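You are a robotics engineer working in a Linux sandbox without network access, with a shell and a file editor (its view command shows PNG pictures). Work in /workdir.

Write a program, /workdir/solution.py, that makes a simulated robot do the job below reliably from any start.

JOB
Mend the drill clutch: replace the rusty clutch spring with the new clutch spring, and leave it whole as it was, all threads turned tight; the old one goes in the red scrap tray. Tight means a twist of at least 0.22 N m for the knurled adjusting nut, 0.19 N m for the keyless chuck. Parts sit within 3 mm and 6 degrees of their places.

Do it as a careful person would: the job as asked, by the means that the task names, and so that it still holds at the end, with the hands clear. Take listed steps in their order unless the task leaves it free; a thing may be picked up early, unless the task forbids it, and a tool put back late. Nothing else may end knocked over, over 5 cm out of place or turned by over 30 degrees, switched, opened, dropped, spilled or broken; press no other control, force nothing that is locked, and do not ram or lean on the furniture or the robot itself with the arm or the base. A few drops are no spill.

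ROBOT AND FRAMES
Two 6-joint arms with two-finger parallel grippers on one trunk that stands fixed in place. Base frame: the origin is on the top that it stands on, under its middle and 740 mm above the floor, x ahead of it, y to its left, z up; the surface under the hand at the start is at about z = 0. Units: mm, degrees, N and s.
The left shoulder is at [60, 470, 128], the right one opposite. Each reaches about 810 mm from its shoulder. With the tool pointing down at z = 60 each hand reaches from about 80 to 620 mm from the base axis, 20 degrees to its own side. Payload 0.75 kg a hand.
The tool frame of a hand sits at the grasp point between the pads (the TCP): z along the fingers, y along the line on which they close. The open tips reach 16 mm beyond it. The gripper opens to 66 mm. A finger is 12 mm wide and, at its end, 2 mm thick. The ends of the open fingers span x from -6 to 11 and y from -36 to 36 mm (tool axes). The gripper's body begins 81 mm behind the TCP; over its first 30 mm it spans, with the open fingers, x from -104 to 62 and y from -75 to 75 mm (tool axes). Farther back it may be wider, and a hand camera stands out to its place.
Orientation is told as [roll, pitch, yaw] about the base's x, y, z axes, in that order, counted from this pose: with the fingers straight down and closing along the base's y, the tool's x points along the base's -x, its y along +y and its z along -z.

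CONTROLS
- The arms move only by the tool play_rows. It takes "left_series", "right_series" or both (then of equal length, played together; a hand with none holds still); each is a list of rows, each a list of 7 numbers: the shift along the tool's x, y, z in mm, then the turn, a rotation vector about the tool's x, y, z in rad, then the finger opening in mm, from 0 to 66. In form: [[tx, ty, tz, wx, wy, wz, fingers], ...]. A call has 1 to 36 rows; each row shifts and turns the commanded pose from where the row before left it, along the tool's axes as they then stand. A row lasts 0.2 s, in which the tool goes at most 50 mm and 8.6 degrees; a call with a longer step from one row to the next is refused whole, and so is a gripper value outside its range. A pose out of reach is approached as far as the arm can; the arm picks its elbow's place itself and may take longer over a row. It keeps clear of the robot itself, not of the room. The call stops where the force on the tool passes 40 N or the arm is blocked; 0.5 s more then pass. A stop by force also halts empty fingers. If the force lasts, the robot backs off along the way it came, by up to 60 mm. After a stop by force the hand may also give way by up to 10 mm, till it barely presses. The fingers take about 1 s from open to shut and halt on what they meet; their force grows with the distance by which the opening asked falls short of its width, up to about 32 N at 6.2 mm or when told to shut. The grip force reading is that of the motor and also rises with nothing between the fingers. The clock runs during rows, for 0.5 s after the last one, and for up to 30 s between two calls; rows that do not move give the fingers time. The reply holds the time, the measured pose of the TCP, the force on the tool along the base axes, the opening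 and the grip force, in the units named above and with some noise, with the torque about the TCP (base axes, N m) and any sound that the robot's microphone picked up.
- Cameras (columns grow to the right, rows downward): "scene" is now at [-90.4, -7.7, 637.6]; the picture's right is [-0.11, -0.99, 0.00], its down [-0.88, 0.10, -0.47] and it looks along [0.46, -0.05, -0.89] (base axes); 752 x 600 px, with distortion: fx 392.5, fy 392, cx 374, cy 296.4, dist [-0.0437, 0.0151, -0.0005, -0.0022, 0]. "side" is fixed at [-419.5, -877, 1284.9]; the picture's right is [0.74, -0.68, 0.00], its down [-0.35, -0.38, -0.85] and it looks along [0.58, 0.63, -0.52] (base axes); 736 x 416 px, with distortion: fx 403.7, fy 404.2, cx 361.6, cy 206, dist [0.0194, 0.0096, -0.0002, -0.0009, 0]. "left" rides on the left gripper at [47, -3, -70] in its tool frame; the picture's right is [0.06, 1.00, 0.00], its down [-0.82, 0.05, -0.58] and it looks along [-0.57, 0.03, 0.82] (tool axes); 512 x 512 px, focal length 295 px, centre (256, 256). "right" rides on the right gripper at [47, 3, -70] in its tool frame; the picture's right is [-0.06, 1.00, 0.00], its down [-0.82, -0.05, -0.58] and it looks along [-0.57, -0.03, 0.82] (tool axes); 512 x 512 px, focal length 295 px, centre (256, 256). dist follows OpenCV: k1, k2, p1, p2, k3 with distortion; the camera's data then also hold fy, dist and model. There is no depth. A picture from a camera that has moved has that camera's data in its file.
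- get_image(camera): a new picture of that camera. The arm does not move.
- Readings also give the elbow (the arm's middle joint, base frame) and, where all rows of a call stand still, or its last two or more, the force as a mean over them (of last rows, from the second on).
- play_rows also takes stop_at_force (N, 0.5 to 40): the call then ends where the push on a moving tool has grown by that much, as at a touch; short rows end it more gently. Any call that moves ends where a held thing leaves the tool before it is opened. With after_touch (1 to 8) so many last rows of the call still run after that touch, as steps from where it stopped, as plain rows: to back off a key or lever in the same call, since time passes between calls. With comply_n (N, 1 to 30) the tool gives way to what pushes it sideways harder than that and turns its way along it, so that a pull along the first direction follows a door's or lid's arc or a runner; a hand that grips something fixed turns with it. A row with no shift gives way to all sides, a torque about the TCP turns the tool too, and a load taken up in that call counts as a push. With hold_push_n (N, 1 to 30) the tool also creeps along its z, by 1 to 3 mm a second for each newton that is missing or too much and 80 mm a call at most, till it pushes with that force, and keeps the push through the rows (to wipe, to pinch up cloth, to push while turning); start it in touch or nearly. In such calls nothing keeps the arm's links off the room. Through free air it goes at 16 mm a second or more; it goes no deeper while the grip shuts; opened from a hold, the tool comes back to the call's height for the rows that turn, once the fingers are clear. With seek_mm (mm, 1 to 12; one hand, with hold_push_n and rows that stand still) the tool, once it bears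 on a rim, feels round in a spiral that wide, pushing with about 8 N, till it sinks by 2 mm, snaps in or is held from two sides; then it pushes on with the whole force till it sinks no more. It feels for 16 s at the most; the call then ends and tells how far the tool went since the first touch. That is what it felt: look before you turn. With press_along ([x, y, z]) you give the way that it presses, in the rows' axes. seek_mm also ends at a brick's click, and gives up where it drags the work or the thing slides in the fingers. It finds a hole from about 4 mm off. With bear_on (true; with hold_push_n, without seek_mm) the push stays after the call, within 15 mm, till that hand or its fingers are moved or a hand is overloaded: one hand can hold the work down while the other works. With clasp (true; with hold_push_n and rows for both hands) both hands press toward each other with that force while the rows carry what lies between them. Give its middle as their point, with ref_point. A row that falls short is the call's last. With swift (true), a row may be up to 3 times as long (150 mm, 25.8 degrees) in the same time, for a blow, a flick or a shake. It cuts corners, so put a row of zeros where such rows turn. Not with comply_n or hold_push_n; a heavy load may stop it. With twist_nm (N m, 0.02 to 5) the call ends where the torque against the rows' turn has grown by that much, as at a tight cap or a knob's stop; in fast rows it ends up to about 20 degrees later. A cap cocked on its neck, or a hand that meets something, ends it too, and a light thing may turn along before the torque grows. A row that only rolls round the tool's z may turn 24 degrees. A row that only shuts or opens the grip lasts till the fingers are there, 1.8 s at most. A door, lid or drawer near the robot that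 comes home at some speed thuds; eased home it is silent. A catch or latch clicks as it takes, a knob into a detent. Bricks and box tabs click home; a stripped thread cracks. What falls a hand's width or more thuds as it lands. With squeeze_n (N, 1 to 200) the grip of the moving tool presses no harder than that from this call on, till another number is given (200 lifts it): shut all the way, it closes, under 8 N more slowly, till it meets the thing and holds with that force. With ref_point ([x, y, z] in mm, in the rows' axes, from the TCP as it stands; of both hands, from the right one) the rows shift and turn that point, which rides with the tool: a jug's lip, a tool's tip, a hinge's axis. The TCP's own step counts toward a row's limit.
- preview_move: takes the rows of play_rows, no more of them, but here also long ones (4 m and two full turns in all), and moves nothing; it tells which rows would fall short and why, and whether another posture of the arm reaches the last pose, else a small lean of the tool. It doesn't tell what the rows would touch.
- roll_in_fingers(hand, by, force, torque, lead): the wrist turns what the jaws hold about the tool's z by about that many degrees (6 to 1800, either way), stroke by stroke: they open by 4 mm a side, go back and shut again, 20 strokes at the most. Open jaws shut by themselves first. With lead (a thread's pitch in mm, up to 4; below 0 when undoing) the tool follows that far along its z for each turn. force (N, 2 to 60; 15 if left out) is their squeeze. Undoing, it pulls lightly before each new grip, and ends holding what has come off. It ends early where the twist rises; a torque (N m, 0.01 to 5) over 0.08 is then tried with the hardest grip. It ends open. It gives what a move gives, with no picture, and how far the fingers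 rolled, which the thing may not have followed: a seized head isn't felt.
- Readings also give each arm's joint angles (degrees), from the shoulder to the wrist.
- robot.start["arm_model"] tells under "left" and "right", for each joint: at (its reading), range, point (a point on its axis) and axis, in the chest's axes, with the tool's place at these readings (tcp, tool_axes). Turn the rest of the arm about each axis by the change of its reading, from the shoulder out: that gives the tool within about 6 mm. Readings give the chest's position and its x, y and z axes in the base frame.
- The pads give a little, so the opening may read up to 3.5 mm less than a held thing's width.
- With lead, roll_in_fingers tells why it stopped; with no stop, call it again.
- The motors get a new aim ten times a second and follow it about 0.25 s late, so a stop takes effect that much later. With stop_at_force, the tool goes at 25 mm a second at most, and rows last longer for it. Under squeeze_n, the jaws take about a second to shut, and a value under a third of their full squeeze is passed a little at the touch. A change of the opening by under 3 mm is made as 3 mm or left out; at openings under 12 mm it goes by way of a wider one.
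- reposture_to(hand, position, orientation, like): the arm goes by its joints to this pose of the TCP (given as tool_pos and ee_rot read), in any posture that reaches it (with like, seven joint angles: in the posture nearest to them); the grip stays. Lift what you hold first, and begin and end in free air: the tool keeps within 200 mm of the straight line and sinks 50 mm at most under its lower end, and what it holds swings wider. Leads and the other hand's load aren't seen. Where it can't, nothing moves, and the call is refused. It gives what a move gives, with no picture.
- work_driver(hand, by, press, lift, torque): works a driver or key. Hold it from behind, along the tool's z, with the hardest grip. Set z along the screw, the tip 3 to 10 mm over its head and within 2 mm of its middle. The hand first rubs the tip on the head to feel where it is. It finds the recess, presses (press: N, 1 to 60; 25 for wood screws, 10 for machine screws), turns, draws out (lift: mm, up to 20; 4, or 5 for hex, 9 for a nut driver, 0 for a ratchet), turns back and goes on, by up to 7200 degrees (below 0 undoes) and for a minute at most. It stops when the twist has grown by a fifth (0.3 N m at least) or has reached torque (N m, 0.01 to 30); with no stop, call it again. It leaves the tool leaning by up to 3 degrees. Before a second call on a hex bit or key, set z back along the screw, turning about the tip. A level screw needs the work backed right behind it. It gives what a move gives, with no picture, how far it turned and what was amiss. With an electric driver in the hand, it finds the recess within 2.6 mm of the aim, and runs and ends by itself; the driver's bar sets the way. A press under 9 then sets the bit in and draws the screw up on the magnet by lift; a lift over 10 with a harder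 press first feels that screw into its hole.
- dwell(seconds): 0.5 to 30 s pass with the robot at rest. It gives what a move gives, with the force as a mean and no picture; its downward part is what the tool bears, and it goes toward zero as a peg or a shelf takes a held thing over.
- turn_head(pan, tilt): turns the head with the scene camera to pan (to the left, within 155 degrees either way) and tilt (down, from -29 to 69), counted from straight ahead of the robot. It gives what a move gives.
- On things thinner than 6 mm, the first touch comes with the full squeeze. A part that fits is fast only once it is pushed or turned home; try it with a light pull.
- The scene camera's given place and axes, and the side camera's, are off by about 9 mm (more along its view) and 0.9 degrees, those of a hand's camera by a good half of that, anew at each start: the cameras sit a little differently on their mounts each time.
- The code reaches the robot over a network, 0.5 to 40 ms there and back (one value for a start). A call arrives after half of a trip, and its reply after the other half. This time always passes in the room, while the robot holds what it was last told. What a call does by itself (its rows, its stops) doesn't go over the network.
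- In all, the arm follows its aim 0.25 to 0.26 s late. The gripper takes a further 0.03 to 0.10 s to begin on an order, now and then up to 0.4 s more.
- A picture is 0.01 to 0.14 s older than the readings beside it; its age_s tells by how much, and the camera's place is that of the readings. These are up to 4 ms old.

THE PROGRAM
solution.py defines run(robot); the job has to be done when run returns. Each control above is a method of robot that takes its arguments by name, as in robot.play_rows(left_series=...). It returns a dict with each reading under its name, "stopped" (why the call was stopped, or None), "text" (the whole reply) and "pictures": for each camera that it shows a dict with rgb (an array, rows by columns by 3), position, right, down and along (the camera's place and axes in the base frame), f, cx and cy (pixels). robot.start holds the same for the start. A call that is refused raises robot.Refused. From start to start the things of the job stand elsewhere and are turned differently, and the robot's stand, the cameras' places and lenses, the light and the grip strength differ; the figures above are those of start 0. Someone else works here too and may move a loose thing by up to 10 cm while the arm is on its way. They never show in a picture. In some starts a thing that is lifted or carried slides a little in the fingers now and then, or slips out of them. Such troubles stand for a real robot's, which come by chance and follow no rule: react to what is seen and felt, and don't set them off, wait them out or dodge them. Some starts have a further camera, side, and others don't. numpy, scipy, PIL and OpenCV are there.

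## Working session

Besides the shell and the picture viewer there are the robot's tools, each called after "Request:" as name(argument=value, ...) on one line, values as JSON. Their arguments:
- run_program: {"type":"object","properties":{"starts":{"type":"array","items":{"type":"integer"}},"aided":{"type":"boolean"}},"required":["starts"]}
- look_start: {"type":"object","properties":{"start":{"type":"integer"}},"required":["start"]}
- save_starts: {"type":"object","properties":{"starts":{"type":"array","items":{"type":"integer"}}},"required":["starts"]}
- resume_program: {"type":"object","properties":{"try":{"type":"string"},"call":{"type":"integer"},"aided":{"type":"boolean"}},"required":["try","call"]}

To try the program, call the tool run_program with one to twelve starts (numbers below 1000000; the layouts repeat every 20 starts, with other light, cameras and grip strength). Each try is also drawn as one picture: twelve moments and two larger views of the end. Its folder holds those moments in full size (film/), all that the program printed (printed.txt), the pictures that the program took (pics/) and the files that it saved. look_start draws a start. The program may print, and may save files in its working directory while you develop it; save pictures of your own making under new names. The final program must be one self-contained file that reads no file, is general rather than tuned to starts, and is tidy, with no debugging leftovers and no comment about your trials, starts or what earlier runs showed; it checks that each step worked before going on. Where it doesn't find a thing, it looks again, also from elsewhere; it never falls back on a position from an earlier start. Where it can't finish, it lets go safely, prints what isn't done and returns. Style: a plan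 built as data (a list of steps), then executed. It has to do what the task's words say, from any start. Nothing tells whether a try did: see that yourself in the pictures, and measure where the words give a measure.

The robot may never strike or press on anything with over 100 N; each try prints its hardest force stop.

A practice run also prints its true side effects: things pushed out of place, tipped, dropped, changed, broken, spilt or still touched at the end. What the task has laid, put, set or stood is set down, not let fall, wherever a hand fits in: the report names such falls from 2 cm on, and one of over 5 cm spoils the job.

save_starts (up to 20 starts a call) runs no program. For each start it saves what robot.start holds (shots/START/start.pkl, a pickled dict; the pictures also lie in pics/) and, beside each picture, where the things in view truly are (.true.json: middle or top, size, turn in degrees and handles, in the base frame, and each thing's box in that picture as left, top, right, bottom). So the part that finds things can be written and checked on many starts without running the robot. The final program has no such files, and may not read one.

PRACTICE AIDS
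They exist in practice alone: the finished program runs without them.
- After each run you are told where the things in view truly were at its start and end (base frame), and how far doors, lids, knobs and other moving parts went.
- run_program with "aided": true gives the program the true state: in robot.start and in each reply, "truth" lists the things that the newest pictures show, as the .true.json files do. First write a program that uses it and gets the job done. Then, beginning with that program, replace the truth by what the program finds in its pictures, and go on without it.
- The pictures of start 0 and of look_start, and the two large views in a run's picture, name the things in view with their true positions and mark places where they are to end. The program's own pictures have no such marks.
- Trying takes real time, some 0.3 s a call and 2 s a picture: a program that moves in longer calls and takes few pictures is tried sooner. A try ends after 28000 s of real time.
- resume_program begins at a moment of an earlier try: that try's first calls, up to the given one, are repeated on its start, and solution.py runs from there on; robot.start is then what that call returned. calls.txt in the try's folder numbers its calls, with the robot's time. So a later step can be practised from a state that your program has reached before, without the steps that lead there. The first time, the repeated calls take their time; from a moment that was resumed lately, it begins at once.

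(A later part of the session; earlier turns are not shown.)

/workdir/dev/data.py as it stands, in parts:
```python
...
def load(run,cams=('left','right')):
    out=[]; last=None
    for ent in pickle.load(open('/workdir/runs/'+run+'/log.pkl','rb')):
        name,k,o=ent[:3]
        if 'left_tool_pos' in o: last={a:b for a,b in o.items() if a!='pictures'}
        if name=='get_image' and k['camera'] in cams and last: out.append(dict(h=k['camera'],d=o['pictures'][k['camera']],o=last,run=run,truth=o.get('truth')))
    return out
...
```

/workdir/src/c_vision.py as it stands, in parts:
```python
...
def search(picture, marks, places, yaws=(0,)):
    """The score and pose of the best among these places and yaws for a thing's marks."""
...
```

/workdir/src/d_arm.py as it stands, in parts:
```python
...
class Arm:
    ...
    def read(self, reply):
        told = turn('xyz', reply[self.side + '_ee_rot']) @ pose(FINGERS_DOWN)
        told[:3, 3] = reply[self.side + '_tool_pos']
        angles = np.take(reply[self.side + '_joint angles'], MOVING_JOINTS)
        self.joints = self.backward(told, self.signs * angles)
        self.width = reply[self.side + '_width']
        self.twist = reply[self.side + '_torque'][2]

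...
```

```bash
cd /workdir; cat src/e_cell.py
```

```text
# ---------------------------------------------------------------- the workplace

VIEW_HEIGHT = 290.0
LOOSE_THING_RANGE = 130.0
WORK_AREA = np.array([250.0, 0.0, 0.0])

# Where an arm looks from at first: distance, swing away from the drill, and roll of the hand.
STATIONS = ((220, 0, 0), (200, -25, 0), (330, 0, 30), (400, 0, -30), (200, 35, 0), (200, 70, 0),
            (300, 20, -20), (300, -20, 20), (280, 0, 0), (380, 0, 0), (200, 105, 0), (300, 50, 0))


@dataclass(eq=False)
class Way:
    """A way for an arm to hold a part: the tool's pose and the part's."""
    cost: float
    arm: Arm
    tool: np.ndarray
    place: np.ndarray

    def resembles(self, other):
        return np.linalg.norm(step_between(self.tool, other.tool) * np.repeat([1, 80], 3)) < 40


class Cell:
    """The robot, and what it has found out about the things around it."""

    def __init__(self, robot):
        self.robot = robot
        self.arms = [Arm(self, side) for side in ('left', 'right')]
        self.drill = self.worker = None
        self.places = {}  # the pose of each tray, and of each part that is not in a hand
        self.bare = np.zeros(len(BENCH), bool)
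        self.heard = ''
        self.tumbled = set()  # the parts that have fallen at some time
        self.chosen, self.failed = [], []  # the ways picked in this attempt, and in failed ones

    def call(self, name, **arguments):
        try:
            reply = getattr(self.robot, name)(**arguments)
        except self.robot.Refused as refusal:
            raise Mishap(f'{name} was refused: {refusal}') from None
        if name != 'get_image':
            for arm in self.arms:
                arm.read(reply)
        self.heard += ''.join(line for line in reply['text'].splitlines() if 'heard' in line)
        return reply

    def picture(self, camera):
        return Picture(self.call('get_image', camera=camera)['pictures'][camera])

    # What is where

    def position(self, thing):
        return self.places[thing][:3, 3]

    def middle(self, part):
        return apply(self.places[part], part.middle)

    def axis(self, z):
        return apply(self.drill, z * UP)

    def on_spindle(self, thing):
        return thing in self.places and self.position(thing)[2] > 100

    def holder(self, part):
        return next((arm for arm in self.arms if arm.part is part), None)

    @property
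    def top(self):
        return max([SPINDLE_TOP] + [self.position(part)[2] + part.height
                                    for part in self.places if self.on_spindle(part)])

    def learn_bench(self, picture):
        self.bare |= picture.share('green', BENCH[:, None]) > 0.8

    def gap_to_unknown(self, points):
        """How far points are from steep mounds wherever neither bench nor known things were seen."""
        unseen = ~self.bare
        known = [(thing.body, place) for thing, place in self.places.items()]
        for solid, place in (DRILL[0], self.drill), *known:
            unseen &= solid.distance(apply(inverse(place), BENCH)) > 25
        outside, inside = (cKDTree(BENCH[side, :2]).query(points[..., :2])[0]
                           for side in (unseen, ~unseen))
        return outside - inside + 4 + 0.33 * points[..., 2]

    def clearance(self, points, ignored=None):
        solids = [(solid, self.drill) for solid in DRILL]
        solids += [(solid, place) for thing, place in self.places.items() if thing is not ignored
                   for solid in thing.solids]
        gaps = [solid.distance(apply(inverse(place), points)) for solid, place in solids]
        return np.min([*gaps, self.gap_to_unknown(points)], axis=0)

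    def room(self, tools, part=None):
        """How many times the room that it needs the open hand has at these poses around a part."""
        widths = (2 * part.radius, part.opening) if part else (0, WIDE_OPEN)
        points, needed = np.split(hand_points(*widths), [3], axis=1)
        hands = np.array([apply(tool, points) for tool in tools])
        above_bench = np.where(points[:, 2] < -50, hands[..., 2], np.inf)
        return (np.minimum(self.clearance(hands, part), above_bench) / needed.T).min(1)

    def roomiest(self, part, ways):
        """The best of these ways to hold a part, by cost, room and what has already failed."""
        room = self.room([way.tool for way in ways], part)
        costs = [way.cost for way in ways] - 10 * room.clip(max=3)
        for failed in self.failed:
            costs += [15 * way.resembles(failed) for way in ways]
        for index in costs.argsort():
            way = ways[index]
            if room[index] >= 1 and way.arm.can_take(way.tool):
                note('roomiest', way.arm.side, way.cost, room[index], apply(way.tool, FINGERTIPS), 'roll', wrap(heading(way.tool) - way.arm.azimuth(way.tool[:3, 3])), 'lean', -np.degrees(np.arcsin(way.tool[2, 0])), 'fall', fall(way.place)) #DEV
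                self.chosen.append(way)
                return way
        raise Mishap(f'the hands find no room at the {part.name}')

    def free_spots(self, arm):
        """Some free places of the bench, each after its cost: roomy, handy and near the drill."""
        spots = BENCH[self.bare & (BENCH[:, :2] % 30 == 0).all(1)]
        radius, from_mast = apart(spots, arm.foot), apply(inverse(arm.base), spots)
        spots = spots[(radius > 195) & (radius < 450)
                      & (from_mast[:, 0] > 10) & (apart(from_mast, 0) > 190)]
        for thing, place in self.places.items():
            spots = spots[thing.body.distance(apply(inverse(place), spots)) > 45]
        if not len(spots):
            raise Failure('no free place was seen on the bench')
        costs = (0.02 * apart(spots, self.axis(0)) + 0.03 * np.abs(apart(spots, arm.foot) - 320)
                 - 0.15 * self.clearance(spots).clip(max=120))
        return [(costs[index], spots[index]) for index in costs.argsort()[:20]]

    def carrier(self, *places):
        """The arm that reaches these places with the least lean, and that lean."""
        arm = min(self.arms, key=lambda arm: (max(map(arm.lean_for, places)),
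                                              apart(places[0], arm.foot)))
        return arm, max(map(arm.lean_for, places))

    # Getting about

    def use(self, arm):
        """Clear the way for an arm, and calibrate it if that is yet to be done."""
        for other in self.arms:
            if other is not arm:
                self.rest(other)
        if not arm.calibrated:
            self.explore(arm)
        if not arm.calibrated:
            raise Mishap(f'the {arm.side} hand camera did not make out the drill')

    def rest(self, arm):
        home = arm.station(0, 240, 310)
        if np.linalg.norm(apply(arm.tool, FINGERTIPS) - home) > 40:
            self.travel(arm, arm.hand_pose(home))

    def explore(self, arm):
        """Look over the bench and at the drill from several postures, and from more if need be."""
        outward = np.sign(arm.shoulder[1])
        for count, (radius, swing, roll) in enumerate(STATIONS, 1):
            toward = arm.azimuth(WORK_AREA if self.drill is None else self.axis(0))
            tips = arm.station(toward + outward * swing, radius, VIEW_HEIGHT)
            self.travel(arm, arm.hand_pose(tips, roll))
            picture = arm.look()
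            if arm.drill_fixes:
                for tray in TRAYS:
                    self.spot_tray(picture, tray)
            if count >= 6 and arm.calibrated and any(tray in self.places for tray in TRAYS):
                break

    def travel(self, arm, target):
        """Go to a tool pose at a height that clears what is on the way, unless it is a short hop."""
        here, there = arm.underside(arm.tool), arm.underside(target)
        level = max(here, there)
        swing = np.degrees(np.linalg.norm(step_between(arm.tool, target)[3:]))
        if np.hypot(*arm.miss(target)[:2]) > 25 or swing > 20:
            level = max(level, self.top + 15)
            ends = [(arm.azimuth(tool[:3, 3]), apart(tool[:3, 3], arm.foot), 0)
                    for tool in (arm.tool, target)]
            track = np.array([arm.station(*polar) for polar in np.linspace(*ends, 12)])
            if self.drill is None or self.gap_to_unknown(track).min() < 45:
                level = max(level, VIEW_HEIGHT - 10)
        way = [shift(z=level - here) @ arm.tool] * int(level > here + 8)
        way += [shift(z=level - there) @ target] * int(level > there + 8)
        arm.trim = np.zeros(3)
        arm.move(*way, target)

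    # Looking for things

    def views(self, arm, near):
        """Hand pictures of the bench: of a place first, then around it ever farther out."""
        first = (60, 0) if arm.part is None else (-25, 0)
        for short, swing in first, (130, 0), (60, 20), (60, -20), (160, 40), (160, -40), (-60, 0):
            radius = np.clip(apart(near, arm.foot) - short, 170, 540)
            height = self.top + 20 if (short, swing) == first else VIEW_HEIGHT
            tool = arm.hand_pose(arm.station(arm.azimuth(near) + swing, radius, height))
            if self.room([tool])[0] > 1.5 and (arm.can_take(tool) or not arm.reaches(tool)):
                self.travel(arm, tool)
                yield arm.look()

    def spot_tray(self, picture, tray, reach=LOOSE_THING_RANGE):
        """Look for a tray, near its last place if it has one, and note where it is if it is seen."""
        places = places_near(self.position(tray), reach, 10) if tray in self.places else BENCH[::2]
        _, rough = search(picture, tray.marks, places, range(0, 180, 15))
        score, place = fit_tray(picture, tray, rough)
        note('tray', tray.name, round(score, 2), place[:2, 3], wrap(heading(place))) #DEV
        if score > 0.8:
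            self.places[tray] = place
        return score > 0.8

    def floor(self, position):
        """The height of what a loose part at a position rests on."""
        floors = [(tray.body, self.places[tray], TRAY_FLOOR) for tray in TRAYS]
        for solid, place, height in [*floors, (DRILL[0], self.drill, PLATE_TOP)]:
            if solid.distance(apply(inverse(place), at_height(position, 3))) < 0:
                return height
        return 0.0

    def match(self, picture, part, level, vertical):
        """The quality of the best match of a part so near to its noted place, and where it is."""
        place = self.places[part]
        slack = np.r_[np.where(np.abs(place[2, :3]) > 0.7, vertical, level), 0]
        quality, found = fit_part(picture, part, inverse(picture.pose) @ place, slack)
        note('match', part.name, round(quality, 2), place[:3, 3], apply(picture.pose, found[:3, 3]), lambda: show(picture, part, found)) #DEV
        return quality, apply(picture.pose, found[:3, 3])

    def spot_part(self, picture, part, near, reach):
        """Look for a loose part, and note how it rests if it is seen."""
        places = places_near(at_height(near, 2), reach, 4)
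        for other in self.places:
            if isinstance(other, Part) and other is not part:
                places = places[apart(places, self.middle(other)) > other.radius + 10]
        best = part.likeness, None
        for _ in range(6):
            if best[0] > 1.5 or not len(places):
                break
            score, place = search(picture, part.marks, places)
            note('spot', part.name, round(score, 2), place[:3, 3]) #DEV
            if score < 0.72:
                break
            position = at_height(place[:3, 3], self.floor(place[:3, 3]))
            score, place = fit_resting(picture, part, position)
            expected = ramp(apart(apply(place, part.middle), near), 60, 20)
            best = max(best, (score + 0.2 * expected, place), key=merit)
            places = places[apart(places, position) > 40]
        place, noted = best[1], self.places[part]
        if place is None:
            return False
        if not part.telltales and place[:3, 2] @ noted[:3, 2] < -0.05:
            place = place @ part.turned_over
        self.places[part] = place @ turn('z', heading(noted) * (fall(place) < 1))
        note('found', part.name, best[0], self.middle(part), fall(place), bearing(place[:3, 2])) #DEV
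        return True

    def move_record(self, part, position):
        self.places[part] = pose(self.places[part][:3, :3], position)

    def lose(self, part):
        """Have a part that is missing from the spindle sought on the bench."""
        if self.on_spindle(part):
            self.move_record(part, self.axis(0))
            self.tumbled.add(part)

    def find(self, part, arm):
        """Find a loose part again, from as many places as it takes, and with both arms."""
        near = self.middle(part)
        for seeker in sorted(self.arms, key=lambda other: other is not arm):
            self.use(seeker)
            seeker.fingers(WIDE_OPEN)
            for count, picture in enumerate(self.views(seeker, near)):
                for tray in TRAYS:
                    self.spot_tray(picture, tray)
                if self.spot_part(picture, part, near, 400 if count else LOOSE_THING_RANGE):
                    return
        self.places[part] = self.drill @ shift(z=part.entered)
        raise Mishap(f'the {part.name} is not seen on the bench, so it may be on the spindle')
```

```bash
cd /workdir; sed -n 1,290p src/f_job.py
```

```text
# ---------------------------------------------------------------- handling

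STROKE_END = 160.0
TURNING_PAD = 1.0
WRIST_FRICTION = 0.13  # N m that a twist reading may owe to the wrist itself
CLEAR_OF_SPINDLE = SPINDLE_TOP + 8
ROLLS = range(-165, 166, 15)
LEANS = range(-40, 51, 10)  # as far as the hand can lean next to the bench


def grips(arm, part):
    return -4.5 < arm.width - 2 * part.radius < 2


def close_on(cell, arm, part):
    arm.fingers(0, squeeze_n=part.squeeze)
    if not grips(arm, part):
        cell.lose(part)
        raise Mishap(f'the fingers missed the {part.name}')


def take_hold(cell, arm, part):
    """Note that the part between the shut fingers now goes with the hand."""
    place = cell.places.pop(part)
    arm.spin = heading(place) - heading(arm.tool)
    arm.part, arm.hold = part, inverse(arm.tool) @ place @ turn('z', -arm.spin)
    arm.hold = shift(arm.hold[0, 3], 0, arm.hold[2, 3]) @ turn('y', arm.slant) @ pose(FINGERS_DOWN)


def let_go(cell, arm, foot, tipped=0.0):
    """Open the fingers, and note how the part is left."""
    part = arm.part
    cell.places[part] = (shift(*foot) @ turn('z', heading(arm.tool)) @ part.resting(tipped)
                         @ turn('z', arm.spin))
    arm.part = None
    arm.fingers(part.opening)


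def check_hold(arm):
    """See how the part sits in the fingers, since it may have slid; returns the picture."""
    part = arm.part
    if not grips(arm, part):
        raise Mishap(f'the {part.name} slipped out')
    picture = arm.look()
    near, far = (fit_part(picture, part, inverse(arm.mount) @ arm.hold, slack)
                 for slack in part.slides)
    quality, found = far if far[0] > near[0] + 0.04 else near
    change = step_between(arm.hold, arm.mount @ found) #DEV
    note('hold', part.name, round(near[0], 2), round(far[0], 2), (arm.mount @ found)[:3, 3], 'change', change[:3], np.degrees(change[4]), lambda: show(picture, part, found)) #DEV
    if quality < GOOD_MATCH:
        raise Mishap(f'the {part.name} is not seen upright in the fingers')
    arm.hold = arm.mount @ found
    arm.hold[1, 3] = 0
    return picture


def hangs_low(arm):
    """Whether the held part has slid so far that the fingers have little of it left."""
    tips = apply(inverse(arm.hold), FINGERTIPS)[2]
    return arm.part.height - tips < 0.55 * (arm.part.height - arm.part.tips)


# On the spindle

def see_on_spindle(cell, arm, part):
    """Check a part on the spindle; tells whether it is at its noted height, else corrects that."""
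    foot = cell.position(part)[2]
    slack = max(8, part.entered - part.seat + 3)
    quality, seen = cell.match(arm.look(), part, 2, slack)
    if quality < GOOD_MATCH:
        cell.lose(part)
        raise Mishap(f'the {part.name} is not seen on the spindle')
    height = max(seen[2], part.seat)
    if abs(height - foot) > part.vagueness:
        cell.move_record(part, cell.axis(height))
    return abs(height - foot) <= part.vagueness


def reach_down(cell, arm, part, tips, lean=0.0, pad=3.0):
    """Put the open fingers around a part on the spindle."""
    def at(z):
        return arm.hand_pose(cell.axis(z), 0, lean, pad)

    arm.fingers(part.opening)
    if apart(apply(arm.tool, FINGERTIPS), cell.axis(0)) > 8:
        cell.travel(arm, at(cell.top + 14))
        arm.look()
        arm.settle(at(cell.top + 14), 1.5, 5)
    arm.move(at(cell.position(part)[2] + tips), pace=12)
    see_on_spindle(cell, arm, part)
    arm.settle(at(cell.position(part)[2] + tips))


def take_off(cell, part, destination):
    """Grip a part that is not screwed on, and draw it up the spindle till it is clear."""
    arm, lean = cell.carrier(cell.axis(CLEAR_OF_SPINDLE + part.tips), *destination)
    cell.use(arm)
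    reach_down(cell, arm, part, part.tips, lean)
    close_on(cell, arm, part)
    foot = cell.position(part)
    take_hold(cell, arm, part)
    if part.pitch:
        arm.roll_to(arm.goal[5] + 30)
    roll = heading(arm.tool) - arm.azimuth(foot)
    for height in [foot[2] + 12] * bool(part.pitch) + [CLEAR_OF_SPINDLE + 4]:
        arm.move(arm.carry_pose(arm.upright(cell.axis(height), roll)), pace=6)
        if apply(arm.tool, arm.point)[2] < (foot[2] + height) / 2 - 1:
            arm.relax()
            let_go(cell, arm, foot)
            raise Mishap(f'the {part.name} does not come off')
    check_hold(arm)
    if hangs_low(arm):
        lay_on_spindle(cell, arm, roll)
        raise Mishap(f'the {part.name} slid in the fingers')
    return arm


def turn_over(cell, arm):
    """Put aside a part that slides past its thread since a fall, noting that it is on its head."""
    part = arm.part
    if part in cell.tumbled and not part.telltales:
        put_aside(cell, arm)
        cell.places[part] = cell.places[part] @ part.turned_over


def lay_on_spindle(cell, arm, roll):
    """Lower the held part from above the spindle till it rests, let go, and see that it stays."""
    def at(z):
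        return arm.carry_pose(arm.upright(cell.axis(z), roll))

    part = arm.part
    for _ in range(2):
        arm.settle(at(CLEAR_OF_SPINDLE), height=3)
        check_hold(arm)
        arm.settle(at(CLEAR_OF_SPINDLE), height=3)
        arm.move(at(part.entered + 6), pace=6)
        arm.settle(at(part.entered + 6), height=3, tries=2)
        for push, depth in (2, 2), (5, 5 if part in cell.tumbled else 2):
            arm.move(at(part.entered - depth), pace=4, push=push)
            above = apply(arm.tool, arm.point)[2] - part.entered
            if above < 2.5 and not part.pitch:
                break
        if above < 2.5 and (above > -4 or not part.pitch):
            break
        arm.move(at(CLEAR_OF_SPINDLE + 4), pace=6)
    else:
        if above < 0:
            turn_over(cell, arm)
        raise Mishap(f'the {part.name} did not find its place on the spindle')
    arm.relax()
    let_go(cell, arm, cell.axis(part.entered))
    if not see_on_spindle(cell, arm, part):
        raise Mishap(f'the {part.name} does not lie in its place on the spindle')
    if not part.pitch:
        close_on(cell, arm, part)
        arm.fingers(part.opening)


def regrip(cell, arm, part, angle):
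    """Turn the open hand back around a part on the spindle, and grip it again."""
    arm.fingers(part.opening)
    tips = cell.axis(cell.position(part)[2] + part.turning_tips)
    arm.get_in_step()
    arm.goal = arm.joints_for(arm.hand_pose(tips, arm.joints[5] + arm.model[5], pad=0))
    if arm.roll_to(angle):
        raise Mishap(f'the open hand met something at the {part.name}')
    arm.settle(arm.hand_pose(tips, angle + arm.model[5], pad=TURNING_PAD), 1.5, 3, 2)
    close_on(cell, arm, part)


def turn_part(cell, arm, part, degrees, **options):
    """Turn a gripped part off (above 0) or on, following its thread; returns why it stopped."""
    begin, foot = arm.joints[5], cell.position(part)[2]

    def foot_after(angle):
        return np.clip(foot + part.pitch * angle / 360, part.seat, part.entered)

    stop = arm.roll_to(arm.goal[5] + degrees, foot_after(degrees) - foot, **options)
    cell.move_record(part, cell.axis(foot_after(arm.joints[5] - begin)))
    if not grips(arm, part):
        raise Mishap(f'the fingers slid off the {part.name}')
    return stop


def tighten(cell, arm, part, degrees):
    """Turn on in small steps, by about so much; tells whether the twist got well above tight."""
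    firm = 0
    while degrees > 0 or (arm.twist > 0.2 and degrees > -60):
        if arm.goal[5] < -STROKE_END:
            regrip(cell, arm, part, 0)
        step = 5 if arm.twist < 0.2 else 1.5
        turn_part(cell, arm, part, -step, push=2)
        degrees -= step
        firm += arm.twist > part.tight + WRIST_FRICTION
        if firm >= 6 or arm.twist > part.tight + 2 * WRIST_FRICTION:
            return True
    return False


def run_down(cell, arm, part):
    """Screw a part on, in long strokes till it is near its seat; tells whether it got tight."""
    for _ in range(20):
        regrip(cell, arm, part, STROKE_END)
        free = 360 * (cell.position(part)[2] - part.seat) / part.pitch - 25
        stop = turn_part(cell, arm, part, -np.clip(free, 0, 2 * STROKE_END), push=2, twist_nm=0.45)
        if free < 2 * STROKE_END:
            return tighten(cell, arm, part, 480)
        if stop and tighten(cell, arm, part, 30):
            return True
    return False


# On the bench

def tipping(place):
    """How far a part is tipped about its level y axis, either way."""
    return np.degrees(np.arctan2(np.cross(place[:3, 1], UP) @ place[:3, 2], place[2, 2]))


def carrying_leans(arm, destination):
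    """The leans of a grip with which an arm can take a part to where it is to go."""
    least = max(map(arm.lean_for, destination), default=0)
    return least, min(max(least, 32), LEANS[-1])


def ways_to_lift(arm, part, place, destination):
    """Grips on a part that stands; those that serve for carrying it on are cheaper."""
    tips = apply(place, part.tips * UP)
    least, most = carrying_leans(arm, destination)
    return [Way(0.05 * abs(roll) + 0.4 * lean + 25 * (not least <= lean <= most)
                + 0.01 * apart(tips, arm.foot), arm, arm.hand_pose(tips, roll, lean), place)
            for roll, lean in product(ROLLS, {min(least, most), *range(0, LEANS[-1], 8)})]


def ways_to_right(arm, part, place):
    """Grips across a part that has fallen over, the cheaper the more upright they can get it."""
    middle = apply(place, part.middle)
    ground = at_height(middle, apply(place, part.body.vertices)[:, 2].min())
    tips = at_height(middle, max(middle[2] - 8, ground[2] + 2))
    toward = bearing(place[:3, 2]) - arm.azimuth(middle)
    stances = [(wrap(toward), 90), (wrap(toward + 180), -90)]
    if fall(place) > 135:
        stances = product(ROLLS, [180])
    return [Way(0.05 * abs(roll) + 0.02 * apart(tips, arm.foot)
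                + 4 * np.abs(wrap(lean + tipped - np.array(LEANS))).min(),
                arm, arm.hand_pose(tips, roll, lean), arm.upright(ground, roll) @ part.resting(tipped))
            for (roll, tipped), lean in product(stances, LEANS)]


def hover(cell, part, destination):
    """Choose how to grip a loose part, and bring the open hand over it till the view agrees."""
    for _ in range(4):
        place = cell.places[part]
        way = cell.roomiest(part, [way for arm in cell.arms for way in (
            ways_to_lift(arm, part, place, destination) if fall(place) < 45
            else ways_to_right(arm, part, place))])
        cell.use(way.arm)
        way.arm.fingers(WIDE_OPEN)
        top = apply(place, part.body.vertices)[:, 2].max()
        cell.travel(way.arm, shift(z=top + 25 - apply(way.tool, FINGERTIPS)[2]) @ way.tool)
        if not cell.spot_part(way.arm.look(), part, cell.middle(part), 24):
            raise Mishap(f'the {part.name} is no longer where it was')
        moved = cell.middle(part) - apply(place, part.middle)
        if place[:3, 2] @ cell.places[part][:3, 2] > 0.985 and np.hypot(*moved[:2]) < 15:
            cell.places[part] = shift(*moved) @ way.place
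            return way
    raise Mishap(f'it is not clear how the {part.name} lies')


def close_in(cell, arm, part, grip):
    """Come down around a loose part, checking its place all the way, and lift it a little."""
    def around(z):
        return shift(z=z) @ cell.places[part] @ grip

    def has_moved(level, vertical):
        quality, seen = cell.match(arm.look(), part, level, vertical)
        if quality < GOOD_MATCH:
            raise Mishap(f'the {part.name} is no longer where it was')
        moved = apart(seen, cell.position(part)) > 2.5
        cell.move_record(part, seen)
        return moved

    top = apply(cell.places[part], part.body.vertices)[:, 2].max()
    depth = top - apply(around(0), FINGERTIPS)[2]
    arm.fingers(part.opening)
    for _ in range(3):
        arm.settle(around(depth + 10), 1.5, 5)
        if not has_moved(10, 0):
            break
    arm.move(around(2), pace=10)
```

```bash
cd /workdir; sed -n 290,560p src/f_job.py
```

```text
    arm.move(around(2), pace=10)
    has_moved(6, 2)
    arm.settle(around(0), 1.0)
    close_on(cell, arm, part)
    take_hold(cell, arm, part)
    arm.move(shift(z=25) @ arm.tool, pace=10)
    check_hold(arm)


def pick_up(cell, part, destination):
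    """Pick a loose part up; one that has fallen over or lies badly is first stood near by."""
    for _ in range(6):
        cell.find(part, cell.carrier(cell.middle(part), *destination)[0])
        way = hover(cell, part, destination)
        arm, place = way.arm, cell.places[part]
        close_in(cell, arm, part, inverse(way.place) @ way.tool)
        least, most = carrying_leans(arm, destination)
        if fall(place) < 45 and hangs_low(arm):
            set_down(cell, arm, shift(*place[:3, 3]) @ turn('z', heading(arm.tool)))
        elif fall(place) < 45 and least - 6 < arm.slant < most + 6:
            return arm
        else:
            put_aside(cell, arm)
    raise Mishap(f'the {part.name} was not got into a good grip')


def set_down(cell, arm, place):
    """Lower the held part till it rests at a pose, let go and come up."""
    part, target = arm.part, arm.carry_pose(place)
    arm.move(shift(z=8) @ target, pace=12)
    for push in 2, 5:
        arm.move(shift(z=-1) @ target, pace=4, push=push)
        if arm.miss(target)[2] < 2:
            break
    if not grips(arm, part) or arm.miss(target)[2] > 8:
        raise Mishap(f'the {part.name} did not come down to its place')
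    arm.relax()
    middle = apply(arm.tool @ arm.hold, part.middle)
    let_go(cell, arm, at_height(middle, cell.floor(middle)), tipping(place))
    arm.move(shift(z=part.height + 20) @ arm.tool, pace=15)
    if fall(place) < 1:
        quality, seen = cell.match(arm.look(), part, 8, 0)
        if quality < GOOD_MATCH:
            raise Mishap(f'the {part.name} does not stand where it was put')
        cell.move_record(part, seen)


def put_aside(cell, arm):
    """Set the held part down on a free place of the bench, as upright as the hand can get it."""
    part, ways = arm.part, []
    tilts = sorted(wrap(arm.slant - np.array(LEANS)), key=abs)[:3]
    if LEANS[0] < arm.slant < LEANS[-1]:
        tilts[0] = 0
    for (cost, spot), roll, tipped in product(cell.free_spots(arm), range(-90, 91, 30), tilts):
        place = arm.upright(spot, roll) @ part.resting(tipped)
        ways.append(Way(cost + 0.05 * abs(roll) + 4 * abs(tipped), arm, arm.carry_pose(place), place))
    way = cell.roomiest(part, ways)
    spot = at_height(apply(way.place, part.middle), 0)
    cell.travel(arm, shift(z=45) @ way.tool)
    if check_hold(arm).share('not green', spot + circle(part.radius + 12, 0)) > 0.45:
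        cell.bare[apart(BENCH, spot) < 50] = False
        raise Mishap(f'the place for the {part.name} is no longer free')
    set_down(cell, arm, way.place)


def fetch(cell, part, *destination):
    """The arm that holds a part, after taking it from wherever it is."""
    take = take_off if cell.on_spindle(part) else pick_up
    return cell.holder(part) or take(cell, part, destination)


# ---------------------------------------------------------------- the steps

def survey(cell):
    """Find the drill and the trays, and note where the parts are to be expected."""
    for arm in cell.arms:
        for other in cell.arms:
            if other is not arm:
                cell.rest(other)
        cell.explore(arm)
    able = [arm for arm in cell.arms if arm.calibrated]
    if not able or any(tray not in cell.places for tray in TRAYS):
        raise Mishap('the drill and both trays were not found')
    cell.worker = min(able, key=lambda arm: apart(arm.foot, cell.axis(0)))
    for part in OLD_SPRING, NUT, COLLAR, CHUCK:
        cell.places[part] = cell.drill @ shift(z=part.seat)
    cell.places[NEW_SPRING] = shift(*at_height(cell.position(SPARES_TRAY), TRAY_FLOOR))


def unscrew(cell, part):
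    """Undo a threaded part, and lift it off."""
    arm = cell.worker
    if cell.on_spindle(part):
        cell.use(arm)
        reach_down(cell, arm, part, part.turning_tips, pad=TURNING_PAD)
        turns = (part.entered - cell.position(part)[2]) / part.pitch
        for _ in range(max(1, int(turns * 180 / STROKE_END + 1))):
            regrip(cell, arm, part, -STROKE_END)
            if turn_part(cell, arm, part, 2 * STROKE_END):
                raise Mishap(f'the {part.name} does not turn')
        arm.fingers(part.opening)
        arm.roll_to(0)
    fetch(cell, part)


def park(cell, part):
    """Stand a part on a free place of the bench."""
    put_aside(cell, fetch(cell, part))


def scrap(cell, part):
    """Lay a part in the middle of the scrap tray."""
    def middle():
        return at_height(cell.position(SCRAP_TRAY), TRAY_FLOOR)

    arm = fetch(cell, part, cell.position(SCRAP_TRAY))
    if not any(cell.spot_tray(picture, SCRAP_TRAY, LOOSE_THING_RANGE * (1 + count // 2))
               for count, picture in enumerate(cell.views(arm, cell.position(SCRAP_TRAY)))):
        raise Failure('the scrap tray was not found')
    places = {roll: arm.upright(middle(), roll) for roll in ROLLS}
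    way = cell.roomiest(part, [Way(0.05 * abs(roll), arm, arm.carry_pose(place), place)
                               for roll, place in places.items()])
    for height in 70, 35:
        cell.travel(arm, arm.carry_pose(pose(way.place[:3, :3], middle() + height * UP)))
        score, place = fit_tray(check_hold(arm), SCRAP_TRAY, cell.places[SCRAP_TRAY])
        note('tray close', score, place[:2, 3], wrap(heading(place))) #DEV
        if score < 0.65 or apart(place[:3, 3], cell.position(SCRAP_TRAY)) > 15:
            raise Mishap('the scrap tray is no longer where it was')
        cell.places[SCRAP_TRAY] = place
    set_down(cell, arm, pose(way.place[:3, :3], middle()))


def put_on(cell, part):
    """Lower a part onto the spindle, and leave it lying loose there."""
    arm = fetch(cell, part, cell.axis(CLEAR_OF_SPINDLE + part.tips))
    above = cell.axis(CLEAR_OF_SPINDLE)
    roll = wrap(heading(cell.drill) - arm.spin - arm.azimuth(above))
    if part is not COLLAR or not arm.can_take(arm.carry_pose(arm.upright(above, roll))):
        roll = 0
    cell.travel(arm, arm.carry_pose(arm.upright(above + 6 * UP, roll)))
    check_hold(arm)
    lay_on_spindle(cell, arm, roll)


def screw_on(cell, part):
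    """Run a threaded part down to its seat, and tighten it."""
    if not cell.on_spindle(part):
        put_on(cell, part)
    arm = cell.worker
    cell.use(arm)
    reach_down(cell, arm, part, part.turning_tips, pad=TURNING_PAD)
    tight = run_down(cell, arm, part)
    arm.fingers(part.opening)
    arm.roll_to(0)
    if not tight:
        put_on(cell, part)
        raise Mishap(f'the {part.name} had not caught its thread')
    cell.move_record(part, cell.axis(part.seat))
    if not see_on_spindle(cell, arm, part):
        raise Mishap(f'the {part.name} is tight but not on its seat')


def snap_on(cell, part):
    """Press a part that lies loose on its seat till it snaps home."""
    if not cell.on_spindle(part):
        put_on(cell, part)
    arm = cell.worker
    cell.use(arm)
    reach_down(cell, arm, part, part.tips)
    cell.heard = ''
    close_on(cell, arm, part)
    gripped = arm.tool
    for push in range(12, 40, 4):
        arm.move(gripped, push=push)
        if 'snap' in cell.heard:
            break
    arm.relax()
    arm.fingers(part.opening)
    if 'snap' not in cell.heard:
        raise Mishap(f'the {part.name} did not snap home')
    cell.move_record(part, cell.axis(part.seat))


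def withdraw(cell):
    """Put down whatever is still held, and take both hands away."""
    for arm in cell.arms:
        if arm.part is not None:
            put_aside(cell, arm)
    for arm in cell.arms:
        cell.rest(arm)


PLAN = [
    ('find the drill and the trays', survey),
    ('unscrew the chuck', unscrew, CHUCK),
    ('set the chuck aside', park, CHUCK),
    ('pull the collar off and set it aside', park, COLLAR),
    ('unscrew the adjusting nut', unscrew, NUT),
    ('set the nut aside', park, NUT),
    ('put the rusty spring in the scrap tray', scrap, OLD_SPRING),
    ('put the new spring on', put_on, NEW_SPRING),
    ('put the nut on', put_on, NUT),
    ('screw the nut tight', screw_on, NUT),
    ('put the collar on', put_on, COLLAR),
    ('press the collar home', snap_on, COLLAR),
    ('put the chuck on', put_on, CHUCK),
    ('screw the chuck tight', screw_on, CHUCK),
    ('clear the hands', withdraw),
]
ATTEMPTS = 7


def recover(cell):
    """After a mishap, free the hands, and see whether a part that slipped out is on the spindle."""
    for arm in cell.arms:
        part, foot = arm.part, apply(arm.tool, arm.point)
        if part is not None and not grips(arm, part):
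            let_go(cell, arm, cell.axis(part.entered))
            cell.tumbled.add(part)
            if apart(foot, cell.axis(0)) > 15 or cell.match(arm.look(), part, 3, 8)[0] < GOOD_MATCH:
                cell.move_record(part, at_height(foot, 0))
        if arm.part is None:
            arm.fingers(WIDE_OPEN)


def perform(cell, step, *arguments):
    cell.failed = []
    for _ in range(ATTEMPTS):
        cell.chosen = []
        try:
            return step(cell, *arguments)
        except Mishap as mishap:
            print(f'Setback: {mishap}.')
            note('MISHAP', mishap) #DEV
            cell.failed += cell.chosen[-1:]
            recover(cell)
    raise Failure('it went wrong again and again')


def run(robot):
    cell = Cell(robot)
    for index, (title, *step) in enumerate(PLAN):
        note('=====', title) #DEV
        try:
            perform(cell, *step)
        except Failure as failure:
            print(f'Could not {title}: {failure}.')
            print('Not done: ' + '; '.join(entry[0] for entry in PLAN[index:-1]) + '.')
            try:
                recover(cell)
                perform(cell, withdraw)
            except Failure as second:
                print(f'Could not clear the hands: {second}.')
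            return
    print('The new spring is in, the drill is whole and tight, and the old spring is scrapped.')
```

```bash
cd /workdir; cat dev/n.sh dev/m.sh dev/ed.py; cat dev/x3.py dev/x4.py; cat dev/build.py; ls runs | tail -12
```

```text
#!/bin/bash
# n.sh run from to [exclude-regex]
awk -v a=${2:-0} -v b=${3:-99999} '$1>=a && $1<=b' /workdir/runs/$1/notes.txt | grep -v "joints allow.*\]\"\]$" | grep -v -E "${4:-XXXX}" | sed -E 's/ +/ /g; s/\[ /[/g; s/ \]/]/g; s/"(left|right) joints allow[^"]*",? ?//' | cut -c1-${W:-170}
#!/bin/bash
# m.sh run regex-of-mishap before after [exclude]
t=$(grep "MISHAP.*$2" /workdir/runs/$1/notes.txt | head -1 | awk '{print int($1)}')
/workdir/dev/n.sh $1 $((t-$3)) $((t+$4+1)) "drill [0-9]|TEXT|tray|resting|settle${5:+|$5}" | sed -E 's/miss (\[[^]]*\]) \[[^]]*\]/miss \1/'
def sub(f,a,b):
    f='/workdir/src/'+f; s=open(f).read(); assert s.count(a)==1,(f,a,s.count(a)); open(f,'w').write(s.replace(a,b))
def span(f,a,b,new):
    f='/workdir/src/'+f; s=open(f).read(); assert s.count(a)==1,(f,a,s.count(a)); i=s.index(a); j=s.index(b,i+1) if b else len(s); open(f,'w').write(s[:i]+new+s[j:])
A,B,C,D,E,F='a_geom.py b_models.py c_vision.py d_arm.py e_cell.py f_job.py'.split()

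_fetch = fetch; _dropped = set()
def fetch(cell, part, *destination):
    arm = _fetch(cell, part, *destination)
    if part not in _dropped:
        _dropped.add(part)
        rng = np.random.default_rng(int(abs(cell.axis(0)[0] * 1000)) + len(_dropped))
        spot = cell.free_spots(arm)[0][1]
        T = arm.carry_pose(arm.upright(spot + rng.uniform(70, 170) * UP, rng.uniform(-90, 90)))
        cell.travel(arm, T); arm.move(T @ turn('y', rng.choice([-1, 1]) * rng.uniform(25, 45)))
        arm.fingers(WIDE_OPEN); cell.call('dwell', seconds=2); note('DROP', part.name, spot)
        raise Mishap('test drop')
    return arm

_park = park
def park2(cell, part):
    _park(cell, part)
    cell.tumbled.add(part); cell.places[part] = cell.places[part] @ part.turned_over; note('FLIPPING')
    PLAN[5] = PLAN[5][0], _park, part
    perform(cell, _park, part)
PLAN[5] = PLAN[5][0], park2, NUT
import sys,glob
s=''.join(open(f).read().rstrip('\n')+'\n\n\n' for f in sorted(glob.glob('/workdir/src/[a-f]_*.py'))).rstrip('\n')+'\n'
if 'final' in sys.argv: s=''.join(l for l in s.splitlines(True) if not l.rstrip().endswith('#DEV'))
else:
    s+=open('/workdir/dev/harness.py').read()
    for a in sys.argv[1:]: s+=open(a).read()
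compile(s,'s','exec'); open('/workdir/solution.py','w').write(s); print(len(s.splitlines()),'lines')
042_start41
042_start42
042_start44
042_start47
042_start49
042_start55
043_start43
043_start45
043_start46
043_start47
043_start48
043_start51
```

```bash
cd /workdir; W=170 bash dev/m.sh 043_start47 'missed the rusty' 22 3 | head -50
```

```text
 349.5 c218 p46 TRUTH knurled adjusting nut [338.0, 615.0, 7.0] [0.0, 14.0] tilt 178 yaw 150.00
 349.5 c218 p46 move left 4 [327.8 628.4 -0.9] miss [-2.2 -1.6 0.1]
 351.2 c220 p46 TRUTH knurled adjusting nut [338.0, 615.0, 6.0] [0.0, 12.0] tilt 180 yaw 150.00
 351.2 c220 p46 fingers 59.60 59.50 [329.5 629.4 1.6]
 352.5 c221 p46 move left 4 [330.4 629.3 35.4] miss [0.8 -0.1 1.8]
 352.5 c222 p47 match adjusting nut 0.70 [327.9 628.5 0.] [327.3 627.8 0.]
 356.8 c223 p47 move left 17 [296.6 469.8 310.3] miss [1.6 -0.6 0.3]
 357.8 c224 p47 fingers 52 52.10 [334.8 -477.1 312.4]
 363.2 c225 p47 move right 24 [193.4 55.2 196.4] miss [-0.9 -1.1 -0.8]
 365.9 c228 p48 move right 6 [194.6 55.1 144.6] miss [0.3 -1.2 1.4]
 365.9 c229 p49 match rusty spring 0.46 [193.6 52.9 140.] [193.8 53.5 141.]
 371.0 c234 p49 fingers 0 36.20 [194.6 56.4 139.7]
 371.0 c234 p49 MISHAP the fingers missed the rusty spring
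 371.8 c235 p49 fingers 66.00 65.50 [295.8 469.8 309.9]
 372.9 c236 p49 fingers 66.00 66.00 [194.5 56.5 139.7]
 375.0 c237 p49 move right 7 [181.4 -2.4 203.6] miss [-0.9 0.6 0.6]
 375.0 c238 p50 spot rusty spring 0.73 [179.6 46.9 2.]
 375.0 c238 p50 spot rusty spring 0.70 [245.6 -69.1 2.]
 375.0 c238 p50 found rusty spring 1.22 [173.6 46.1 25.8] 90.00 21.00
 375.0 c238 p50 MISHAP the hands find no room at the rusty spring
```

```bash
cd /workdir; W=200 bash dev/n.sh 043_start47 357 373 "drill [0-9]|TEXT" | head -30; grep -h "settle" runs/04[0-3]_*/notes.txt | wc -l
```

```text
 357.8 c224 p47 fingers 52 52.10 [334.8 -477.1 312.4]
 363.2 c225 p47 move right 24 [193.4 55.2 196.4] miss [-0.9 -1.1 -0.8] [-0.1 0.5 -1.2 0.1 0.5 -0.1]
 364.2 c227 p48 settle right [194.6 56.3 196.7] miss [0.3 -0. -0.5] [0.1 0. -0.2 -0.2 0.1 0.] trim [0. 0. 0.]
 365.9 c228 p48 move right 6 [194.6 55.1 144.6] miss [0.3 -1.2 1.4] [0. 0.2 -0.1 0.1 -0.2 0.2]
 365.9 c229 p49 match rusty spring 0.46 [193.6 52.9 140.] [193.8 53.5 141.]
 367.0 c230 p49 settle right [193.8 57.2 142.] miss [-0.5 0.9 -1.3] [-0. -0.2 0. -0.2 0.2 0.] trim [0. 0. 0.]
 367.8 c231 p49 settle right [194.1 54.7 141.7] miss [-0.2 -1.7 -1.5] [-0. -0.2 0.1 0.1 -0.5 0.1] trim [0.2 -0.4 0.5]
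 368.5 c232 p49 settle right [194.3 56. 146.4] miss [0. -0.3 3.2] [0. 0.3 0. -0. -0.1 -0.3] trim [0.3 0.3 1.1]
 369.3 c233 p49 settle right [194.5 57.3 144.2] miss [0.1 1. 1.] [-0. 0.1 0. -0. 0.3 0.] trim [0.3 0.4 -0.2]
 371.0 c234 p49 fingers 0 36.20 [194.6 56.4 139.7]
 371.0 c234 p49 MISHAP the fingers missed the rusty spring
 371.8 c235 p49 fingers 66.00 65.50 [295.8 469.8 309.9]
 372.9 c236 p49 fingers 66.00 66.00 [194.5 56.5 139.7]
945
```

```bash
cd /workdir; cat dev/harness.py | head -80; cat > dev/an50.py <<'E'
import re,glob,numpy as np
out=[]
for f in sorted(glob.glob('runs/0[34]*_start*/notes.txt')):
    L=open(f).read().splitlines(); last=None; step=''
    for l in L:
        if '=====' in l: step=l.split('=====')[1].strip()
        m=re.search(r'settle (\w+) \[([^\]]*)\]',l)
        if m: last=np.array(m.group(2).split(),float); n=l
        m=re.search(r'fingers 0 ([\d.]+) \[([^\]]*)\]',l)
        if m and last is not None:
            p=np.array(m.group(2).split(),float)
            if np.linalg.norm(p-last)<12: out.append((f[5:17],step,float(m.group(1)),p[2],p[2]-last[2]))
            last=None
import collections
by=collections.defaultdict(list)
for o in out: by[o[1]].append(o)
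for k,v in by.items():
    d=np.array([o[4] for o in v]); w=np.array([o[2] for o in v]); z=np.array([o[3] for o in v])
    print(k[:30].ljust(30),len(v),'dz',np.percentile(d,[0,5,50,95,100]).round(1),'w',np.percentile(w,[0,5,50,95,100]).round(1))
v=[o for o in by['put the rusty spring in the scrap tray'] if o[3]>100]
print([(o[0][:3],o[0][9:11],o[2],o[3],round(o[4],1)) for o in v if o[3]<142 or o[2]>33])
print(np.percentile([o[3] for o in v],[0,5,25,50,75,95,100]))
E
python3 dev/an50.py
```

```text
# ---- dev harness
import pickle, time, traceback
np.set_printoptions(precision=1, suppress=True, linewidth=220)
_N = []; _LOG = []; _ST = {'clock': 0, 'pic': -1}; _SHOW = []
def note(*a):
    out = []
    for x in a:
        if callable(x): x = x()
        if x is None: continue
        out.append('%.2f' % x if isinstance(x, float) else str(x))
    _N.append('%6.1f c%-3d p%-3d ' % (_ST['clock'], len(_LOG), _ST['pic']) + ' '.join(out))
def fixerr(arm, camera, picture):
    here = inverse(arm.mount)
    d = apply(camera @ here, arm.point) - apply(picture.pose @ here, arm.point)
    return 'err %s %.2fdeg' % (d, np.degrees(np.linalg.norm(step_between(picture.pose, camera)[3:])))
def show(picture, part, found):
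    _SHOW.append((_ST['pic'], part.name, found, picture.pose))
_POSES = {}; _look = Arm.look
def _look2(self):
    p = _look(self); c = self.cell; _ST['cell'] = c
    _POSES[_ST['pic']] = dict(pose=p.pose, side=self.side, mount=self.mount, width=self.width, drill=c.drill, part=self.part and self.part.name, hold=self.hold, places={t.name: v for t, v in c.places.items()}, call=len(_LOG))
    return p
Arm.look = _look2
class _Proxy:
    def __init__(s, r): s._r = r; s.start = r.start; s.Refused = r.Refused
    def __getattr__(s, name):
        def f(**k):
            o = getattr(s._r, name)(**k)
            _LOG.append((name, k, o)); _ST['clock'] = o.get('clock', _ST['clock'])
            if name == 'get_image': _ST['pic'] += 1
            x = [l for l in o['text'].split('\n') if l and not l.startswith(('left_', 'right_', 'chest', 'clock', 'head', 'left joints', 'right joints', 'stops so far'))]
            if x and name != 'get_image': note('TEXT', x)
            for t in o.get('truth', []):
                if any(w in t['name'] for w in ('chuck', 'collar', 'nut', 'spring')) and _ST.get(t['name']) != (t.get('centre'), t.get('tilt')):
                    _ST[t['name']] = (t.get('centre'), t.get('tilt')); note('    TRUTH', t['name'], t.get('centre'), t.get('foot_top_z'), 'tilt', t.get('tilt'), 'yaw', t.get('yaw'))
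            return o
        return f
_run = run
def run(robot):
    t = time.process_time()
    try: _run(_Proxy(robot))
    except Exception: print(traceback.format_exc()[-1200:])
    finally:
        open('notes.txt', 'w').write('\n'.join(_N) + '\n')
        for n, k, o in _LOG:
            for d in o.get('pictures', {}).values(): d['rgb'] = cv2.imencode('.png', np.ascontiguousarray(d['rgb']))[1]
        pickle.dump((robot.start, _LOG, _SHOW, _POSES, _ST['cell'].bare if 'cell' in _ST else None), open('log.pkl', 'wb'))
        print('clock', _ST['clock'], 'calls', len(_LOG), 'pics', _ST['pic'] + 1, 'cpu %.0f' % (time.process_time() - t))
unscrew the chuck              108 dz [-2.2 -1.3 -0.1  0.9  2.5] w [40.5 40.6 40.9 41.1 41.2]
pull the collar off and set it 28 dz [-1.1 -0.7  0.1  0.5  1.5] w [51.1 51.1 51.6 51.9 51.9]
unscrew the adjusting nut      149 dz [-3.2 -1.8 -0.1  0.6  2.6] w [38.3 38.4 38.6 39.1 39.2]
set the nut aside              36 dz [-1.3 -0.9 -0.1  0.5  1. ] w [38.4 38.4 38.7 39.2 45.5]
put the rusty spring in the sc 24 dz [-4.5 -2.4  0.5  3.2  5.4] w [30.7 30.7 30.8 31.3 36.2]
put the new spring on          28 dz [-5.5 -2.9 -0.4  1.   1.4] w [21.8 30.7 30.8 31.3 31.4]
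put the nut on                 52 dz [-1.3 -1.  -0.2  0.3  1.7] w [38.4 38.5 38.8 39.2 39.2]
screw the nut tight            108 dz [-4.2 -2.3 -0.1  0.5  1.5] w [38.4 38.5 38.8 39.2 39.2]
put the collar on              18 dz [-3.  -2.  -0.1  1.3  6.1] w [51.1 51.1 51.6 51.9 51.9]
press the collar home          14 dz [-0.5 -0.3  0.3  1.5  1.6] w [51.1 51.3 51.6 51.9 51.9]
put the chuck on               16 dz [-1.5 -1.2 -0.2  0.6  1.7] w [40.6 40.6 40.8 41.1 41.2]
screw the chuck tight          71 dz [-2.1 -1.3  0.   1.7  3.1] w [40.5 40.6 40.8 41.2 41.2]
set the chuck aside            9 dz [-1.  -0.8  0.   0.8  1.2] w [40.6 40.6 40.7 41.2 41.2]
[('042', '47', 30.7, np.float64(141.8), np.float64(-2.7)), ('043', '47', 36.2, np.float64(139.7), np.float64(-4.5))]
[139.7   141.485 142.75  144.    145.125 146.19  150.1  ]
```

```bash
cd /workdir; cat > dev/an51.py <<'E'
import pickle,sys,numpy as np
np.set_printoptions(precision=1,suppress=True,linewidth=200)
st,log,*_=pickle.load(open('runs/%s/log.pkl'%sys.argv[1],'rb'))
s=sys.argv[2]
for i in range(int(sys.argv[3]),int(sys.argv[4])):
    n,k,o=log[i-1]
    if n=='get_image': continue
    print(i,n[:5],o['clock'],np.array(k.get('position',[])),np.array(k.get('like',[])),'|',np.array(o[s+'_tool_pos']),np.array(o[s+'_joint angles']),np.array(o[s+'_force']),o[s+'_width'],o['stopped'])
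E
python3 dev/an51.py 043_start47 right 228 237; python3 dev/an51.py 043_start45 left 178 186;  W=200 bash dev/n.sh 043_start45 0 999 "drill [0-9]" | grep -E "c18[0-5] "
```

```text
228 play_ 365.9 [] [] | [188.5  42.8 158.2] [76.7 36.4  0.  49.1 -2.1 93.5 -4.1] [ 4.7 20.1  3.5] 52.1 None
230 repos 367.0 [188.5  47.1 163.8] [76.7 36.4  0.  48.1 -1.8 93.2 -3.7] | [187.9  44.9 155.8] [76.8 36.8  0.  48.9 -1.9 93.1 -3.9] [ -3.7 -16.2  -5.1] 52.1 None
231 repos 367.8 [189.1  42.6 180.3] [76.7 34.3  0.  48.6 -2.2 93.5 -4. ] | [188.1  42.5 155.7] [76.7 36.8  0.  48.8 -2.1 93.9 -3.8] [-0.2  1.5 -5.5] 52.1 None
232 repos 368.5 [188.6  44.4 180.3] [76.7 34.5  0.  48.2 -1.8 93.4 -4.2] | [188.3  43.6 160.2] [76.7 36.3  0.  48.9 -2.  93.4 -4.2] [ 1.6 12.   1.6] 52.1 None
233 repos 369.3 [188.8  46.  161.8] [76.7 36.5  0.  48.2 -2.  93.4 -3.8] | [188.5  44.9 158. ] [76.8 36.5  0.  49.  -2.  93.  -3.9] [0.4 1.7 4. ] 52.1 None
234 play_ 371.0 [] [] | [188.7  44.2 153.6] [76.7 37.1  0.  48.8 -2.  93.5 -3.9] [1.3 2.  4.8] 36.2 None
235 play_ 371.8 [] [] | [188.6  44.2 153.6] [76.7 37.1  0.  48.8 -2.  93.5 -3.9] [0.4 2.1 5.3] 36.0 None
236 play_ 372.9 [] [] | [188.6  44.3 153.6] [76.7 37.1  0.  48.7 -2.  93.5 -3.9] [ -2.8 -12.4  -3.1] 66.0 None
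179 repos 284.1 [179.5  92.  185.2] [73.7  6.   0.  90.8 -2.5 81.   1.9] | [178.9  91.7 179.3] [74.   6.8  0.  90.9 -2.9 81.1  1.6] [ 0.9 -5.4  2.6] 60.0 None
180 play_ 286.4 [] [] | [178.7  91.3 179.3] [  74.     6.8    0.    90.9   -2.8   80.9 -159.7] [-0.6 -1.9 -1. ] 60.0 None
181 repos 287.1 [177.7  94.9 190.4] [  73.9    4.8    0.    91.3   -2.6   80.9 -159.3] | [178.   93.  180.4] [  74.     6.4    0.    91.2   -2.7   80.9 -159.5] [  2.8 -11.2   2.4] 60.0 None
182 play_ 288.2 [] [] | [177.5  93.9 180.1] [  74.     6.3    0.    91.4   -2.7   80.9 -159.3] [  2.8 -11.6   3.8] 38.6 None
183 play_ 292.2 [] [] | [151.9  84.7 181. ] [ 77.1   6.3   0.   91.2  -1.1  80.6 120.1] [ 0.  -1.5  0.7] 0.0 stopped in row 16 (left hand): the held thing left the tool; the commanded pose is now the measured one
184 play_ 293.7 [] [] | [151.1  84.4 180.9] [ 77.3   6.3   0.   91.2  -1.2  80.6 120.1] [-0.1 -1.   0.6] 66.0 None
185 play_ 294.6 [] [] | [151.2  84.4 180.9] [ 77.3   6.3   0.   91.2  -1.2  80.6 120.1] [-1.2  1.4 -1.3] 60.0 None
 286.4 c180 p31 roll left -160.00 -159.70 [182.5 90.4 164.9] [0.1 -0.1 0.2 0.1 0.1 -0.3] w 60.00 T 0.00
 287.1 c181 p31 settle left [181.7 92. 166.] miss [-0.1 -0.4 1.] [-0. 0. 0.2 -0.1 -0.1 0.1] trim [0. 0. 0.]
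 288.2 c182 p31 fingers 0 38.60 [181.2 92.9 165.7]
 292.2 c183 p31 TEXT ['stopped in row 16 (left hand): the held thing left the tool; the commanded pose is now the measured one']
 292.2 c183 p31 roll left 160.53 120.10 [155.6 83.1 167.1] [0. 0. 0. 0. 0. 0.] w 0.00 T -0.01 stopped in row 16 (left hand): the held thing left the tool; the commanded pose is now the measured one
 292.2 c183 p31 MISHAP the fingers slid off the adjusting nut
 293.7 c184 p31 fingers 66.00 66.00 [154.8 82.9 167.]
 294.6 c185 p31 fingers 59.60 60.00 [154.9 82.9 167.]
```

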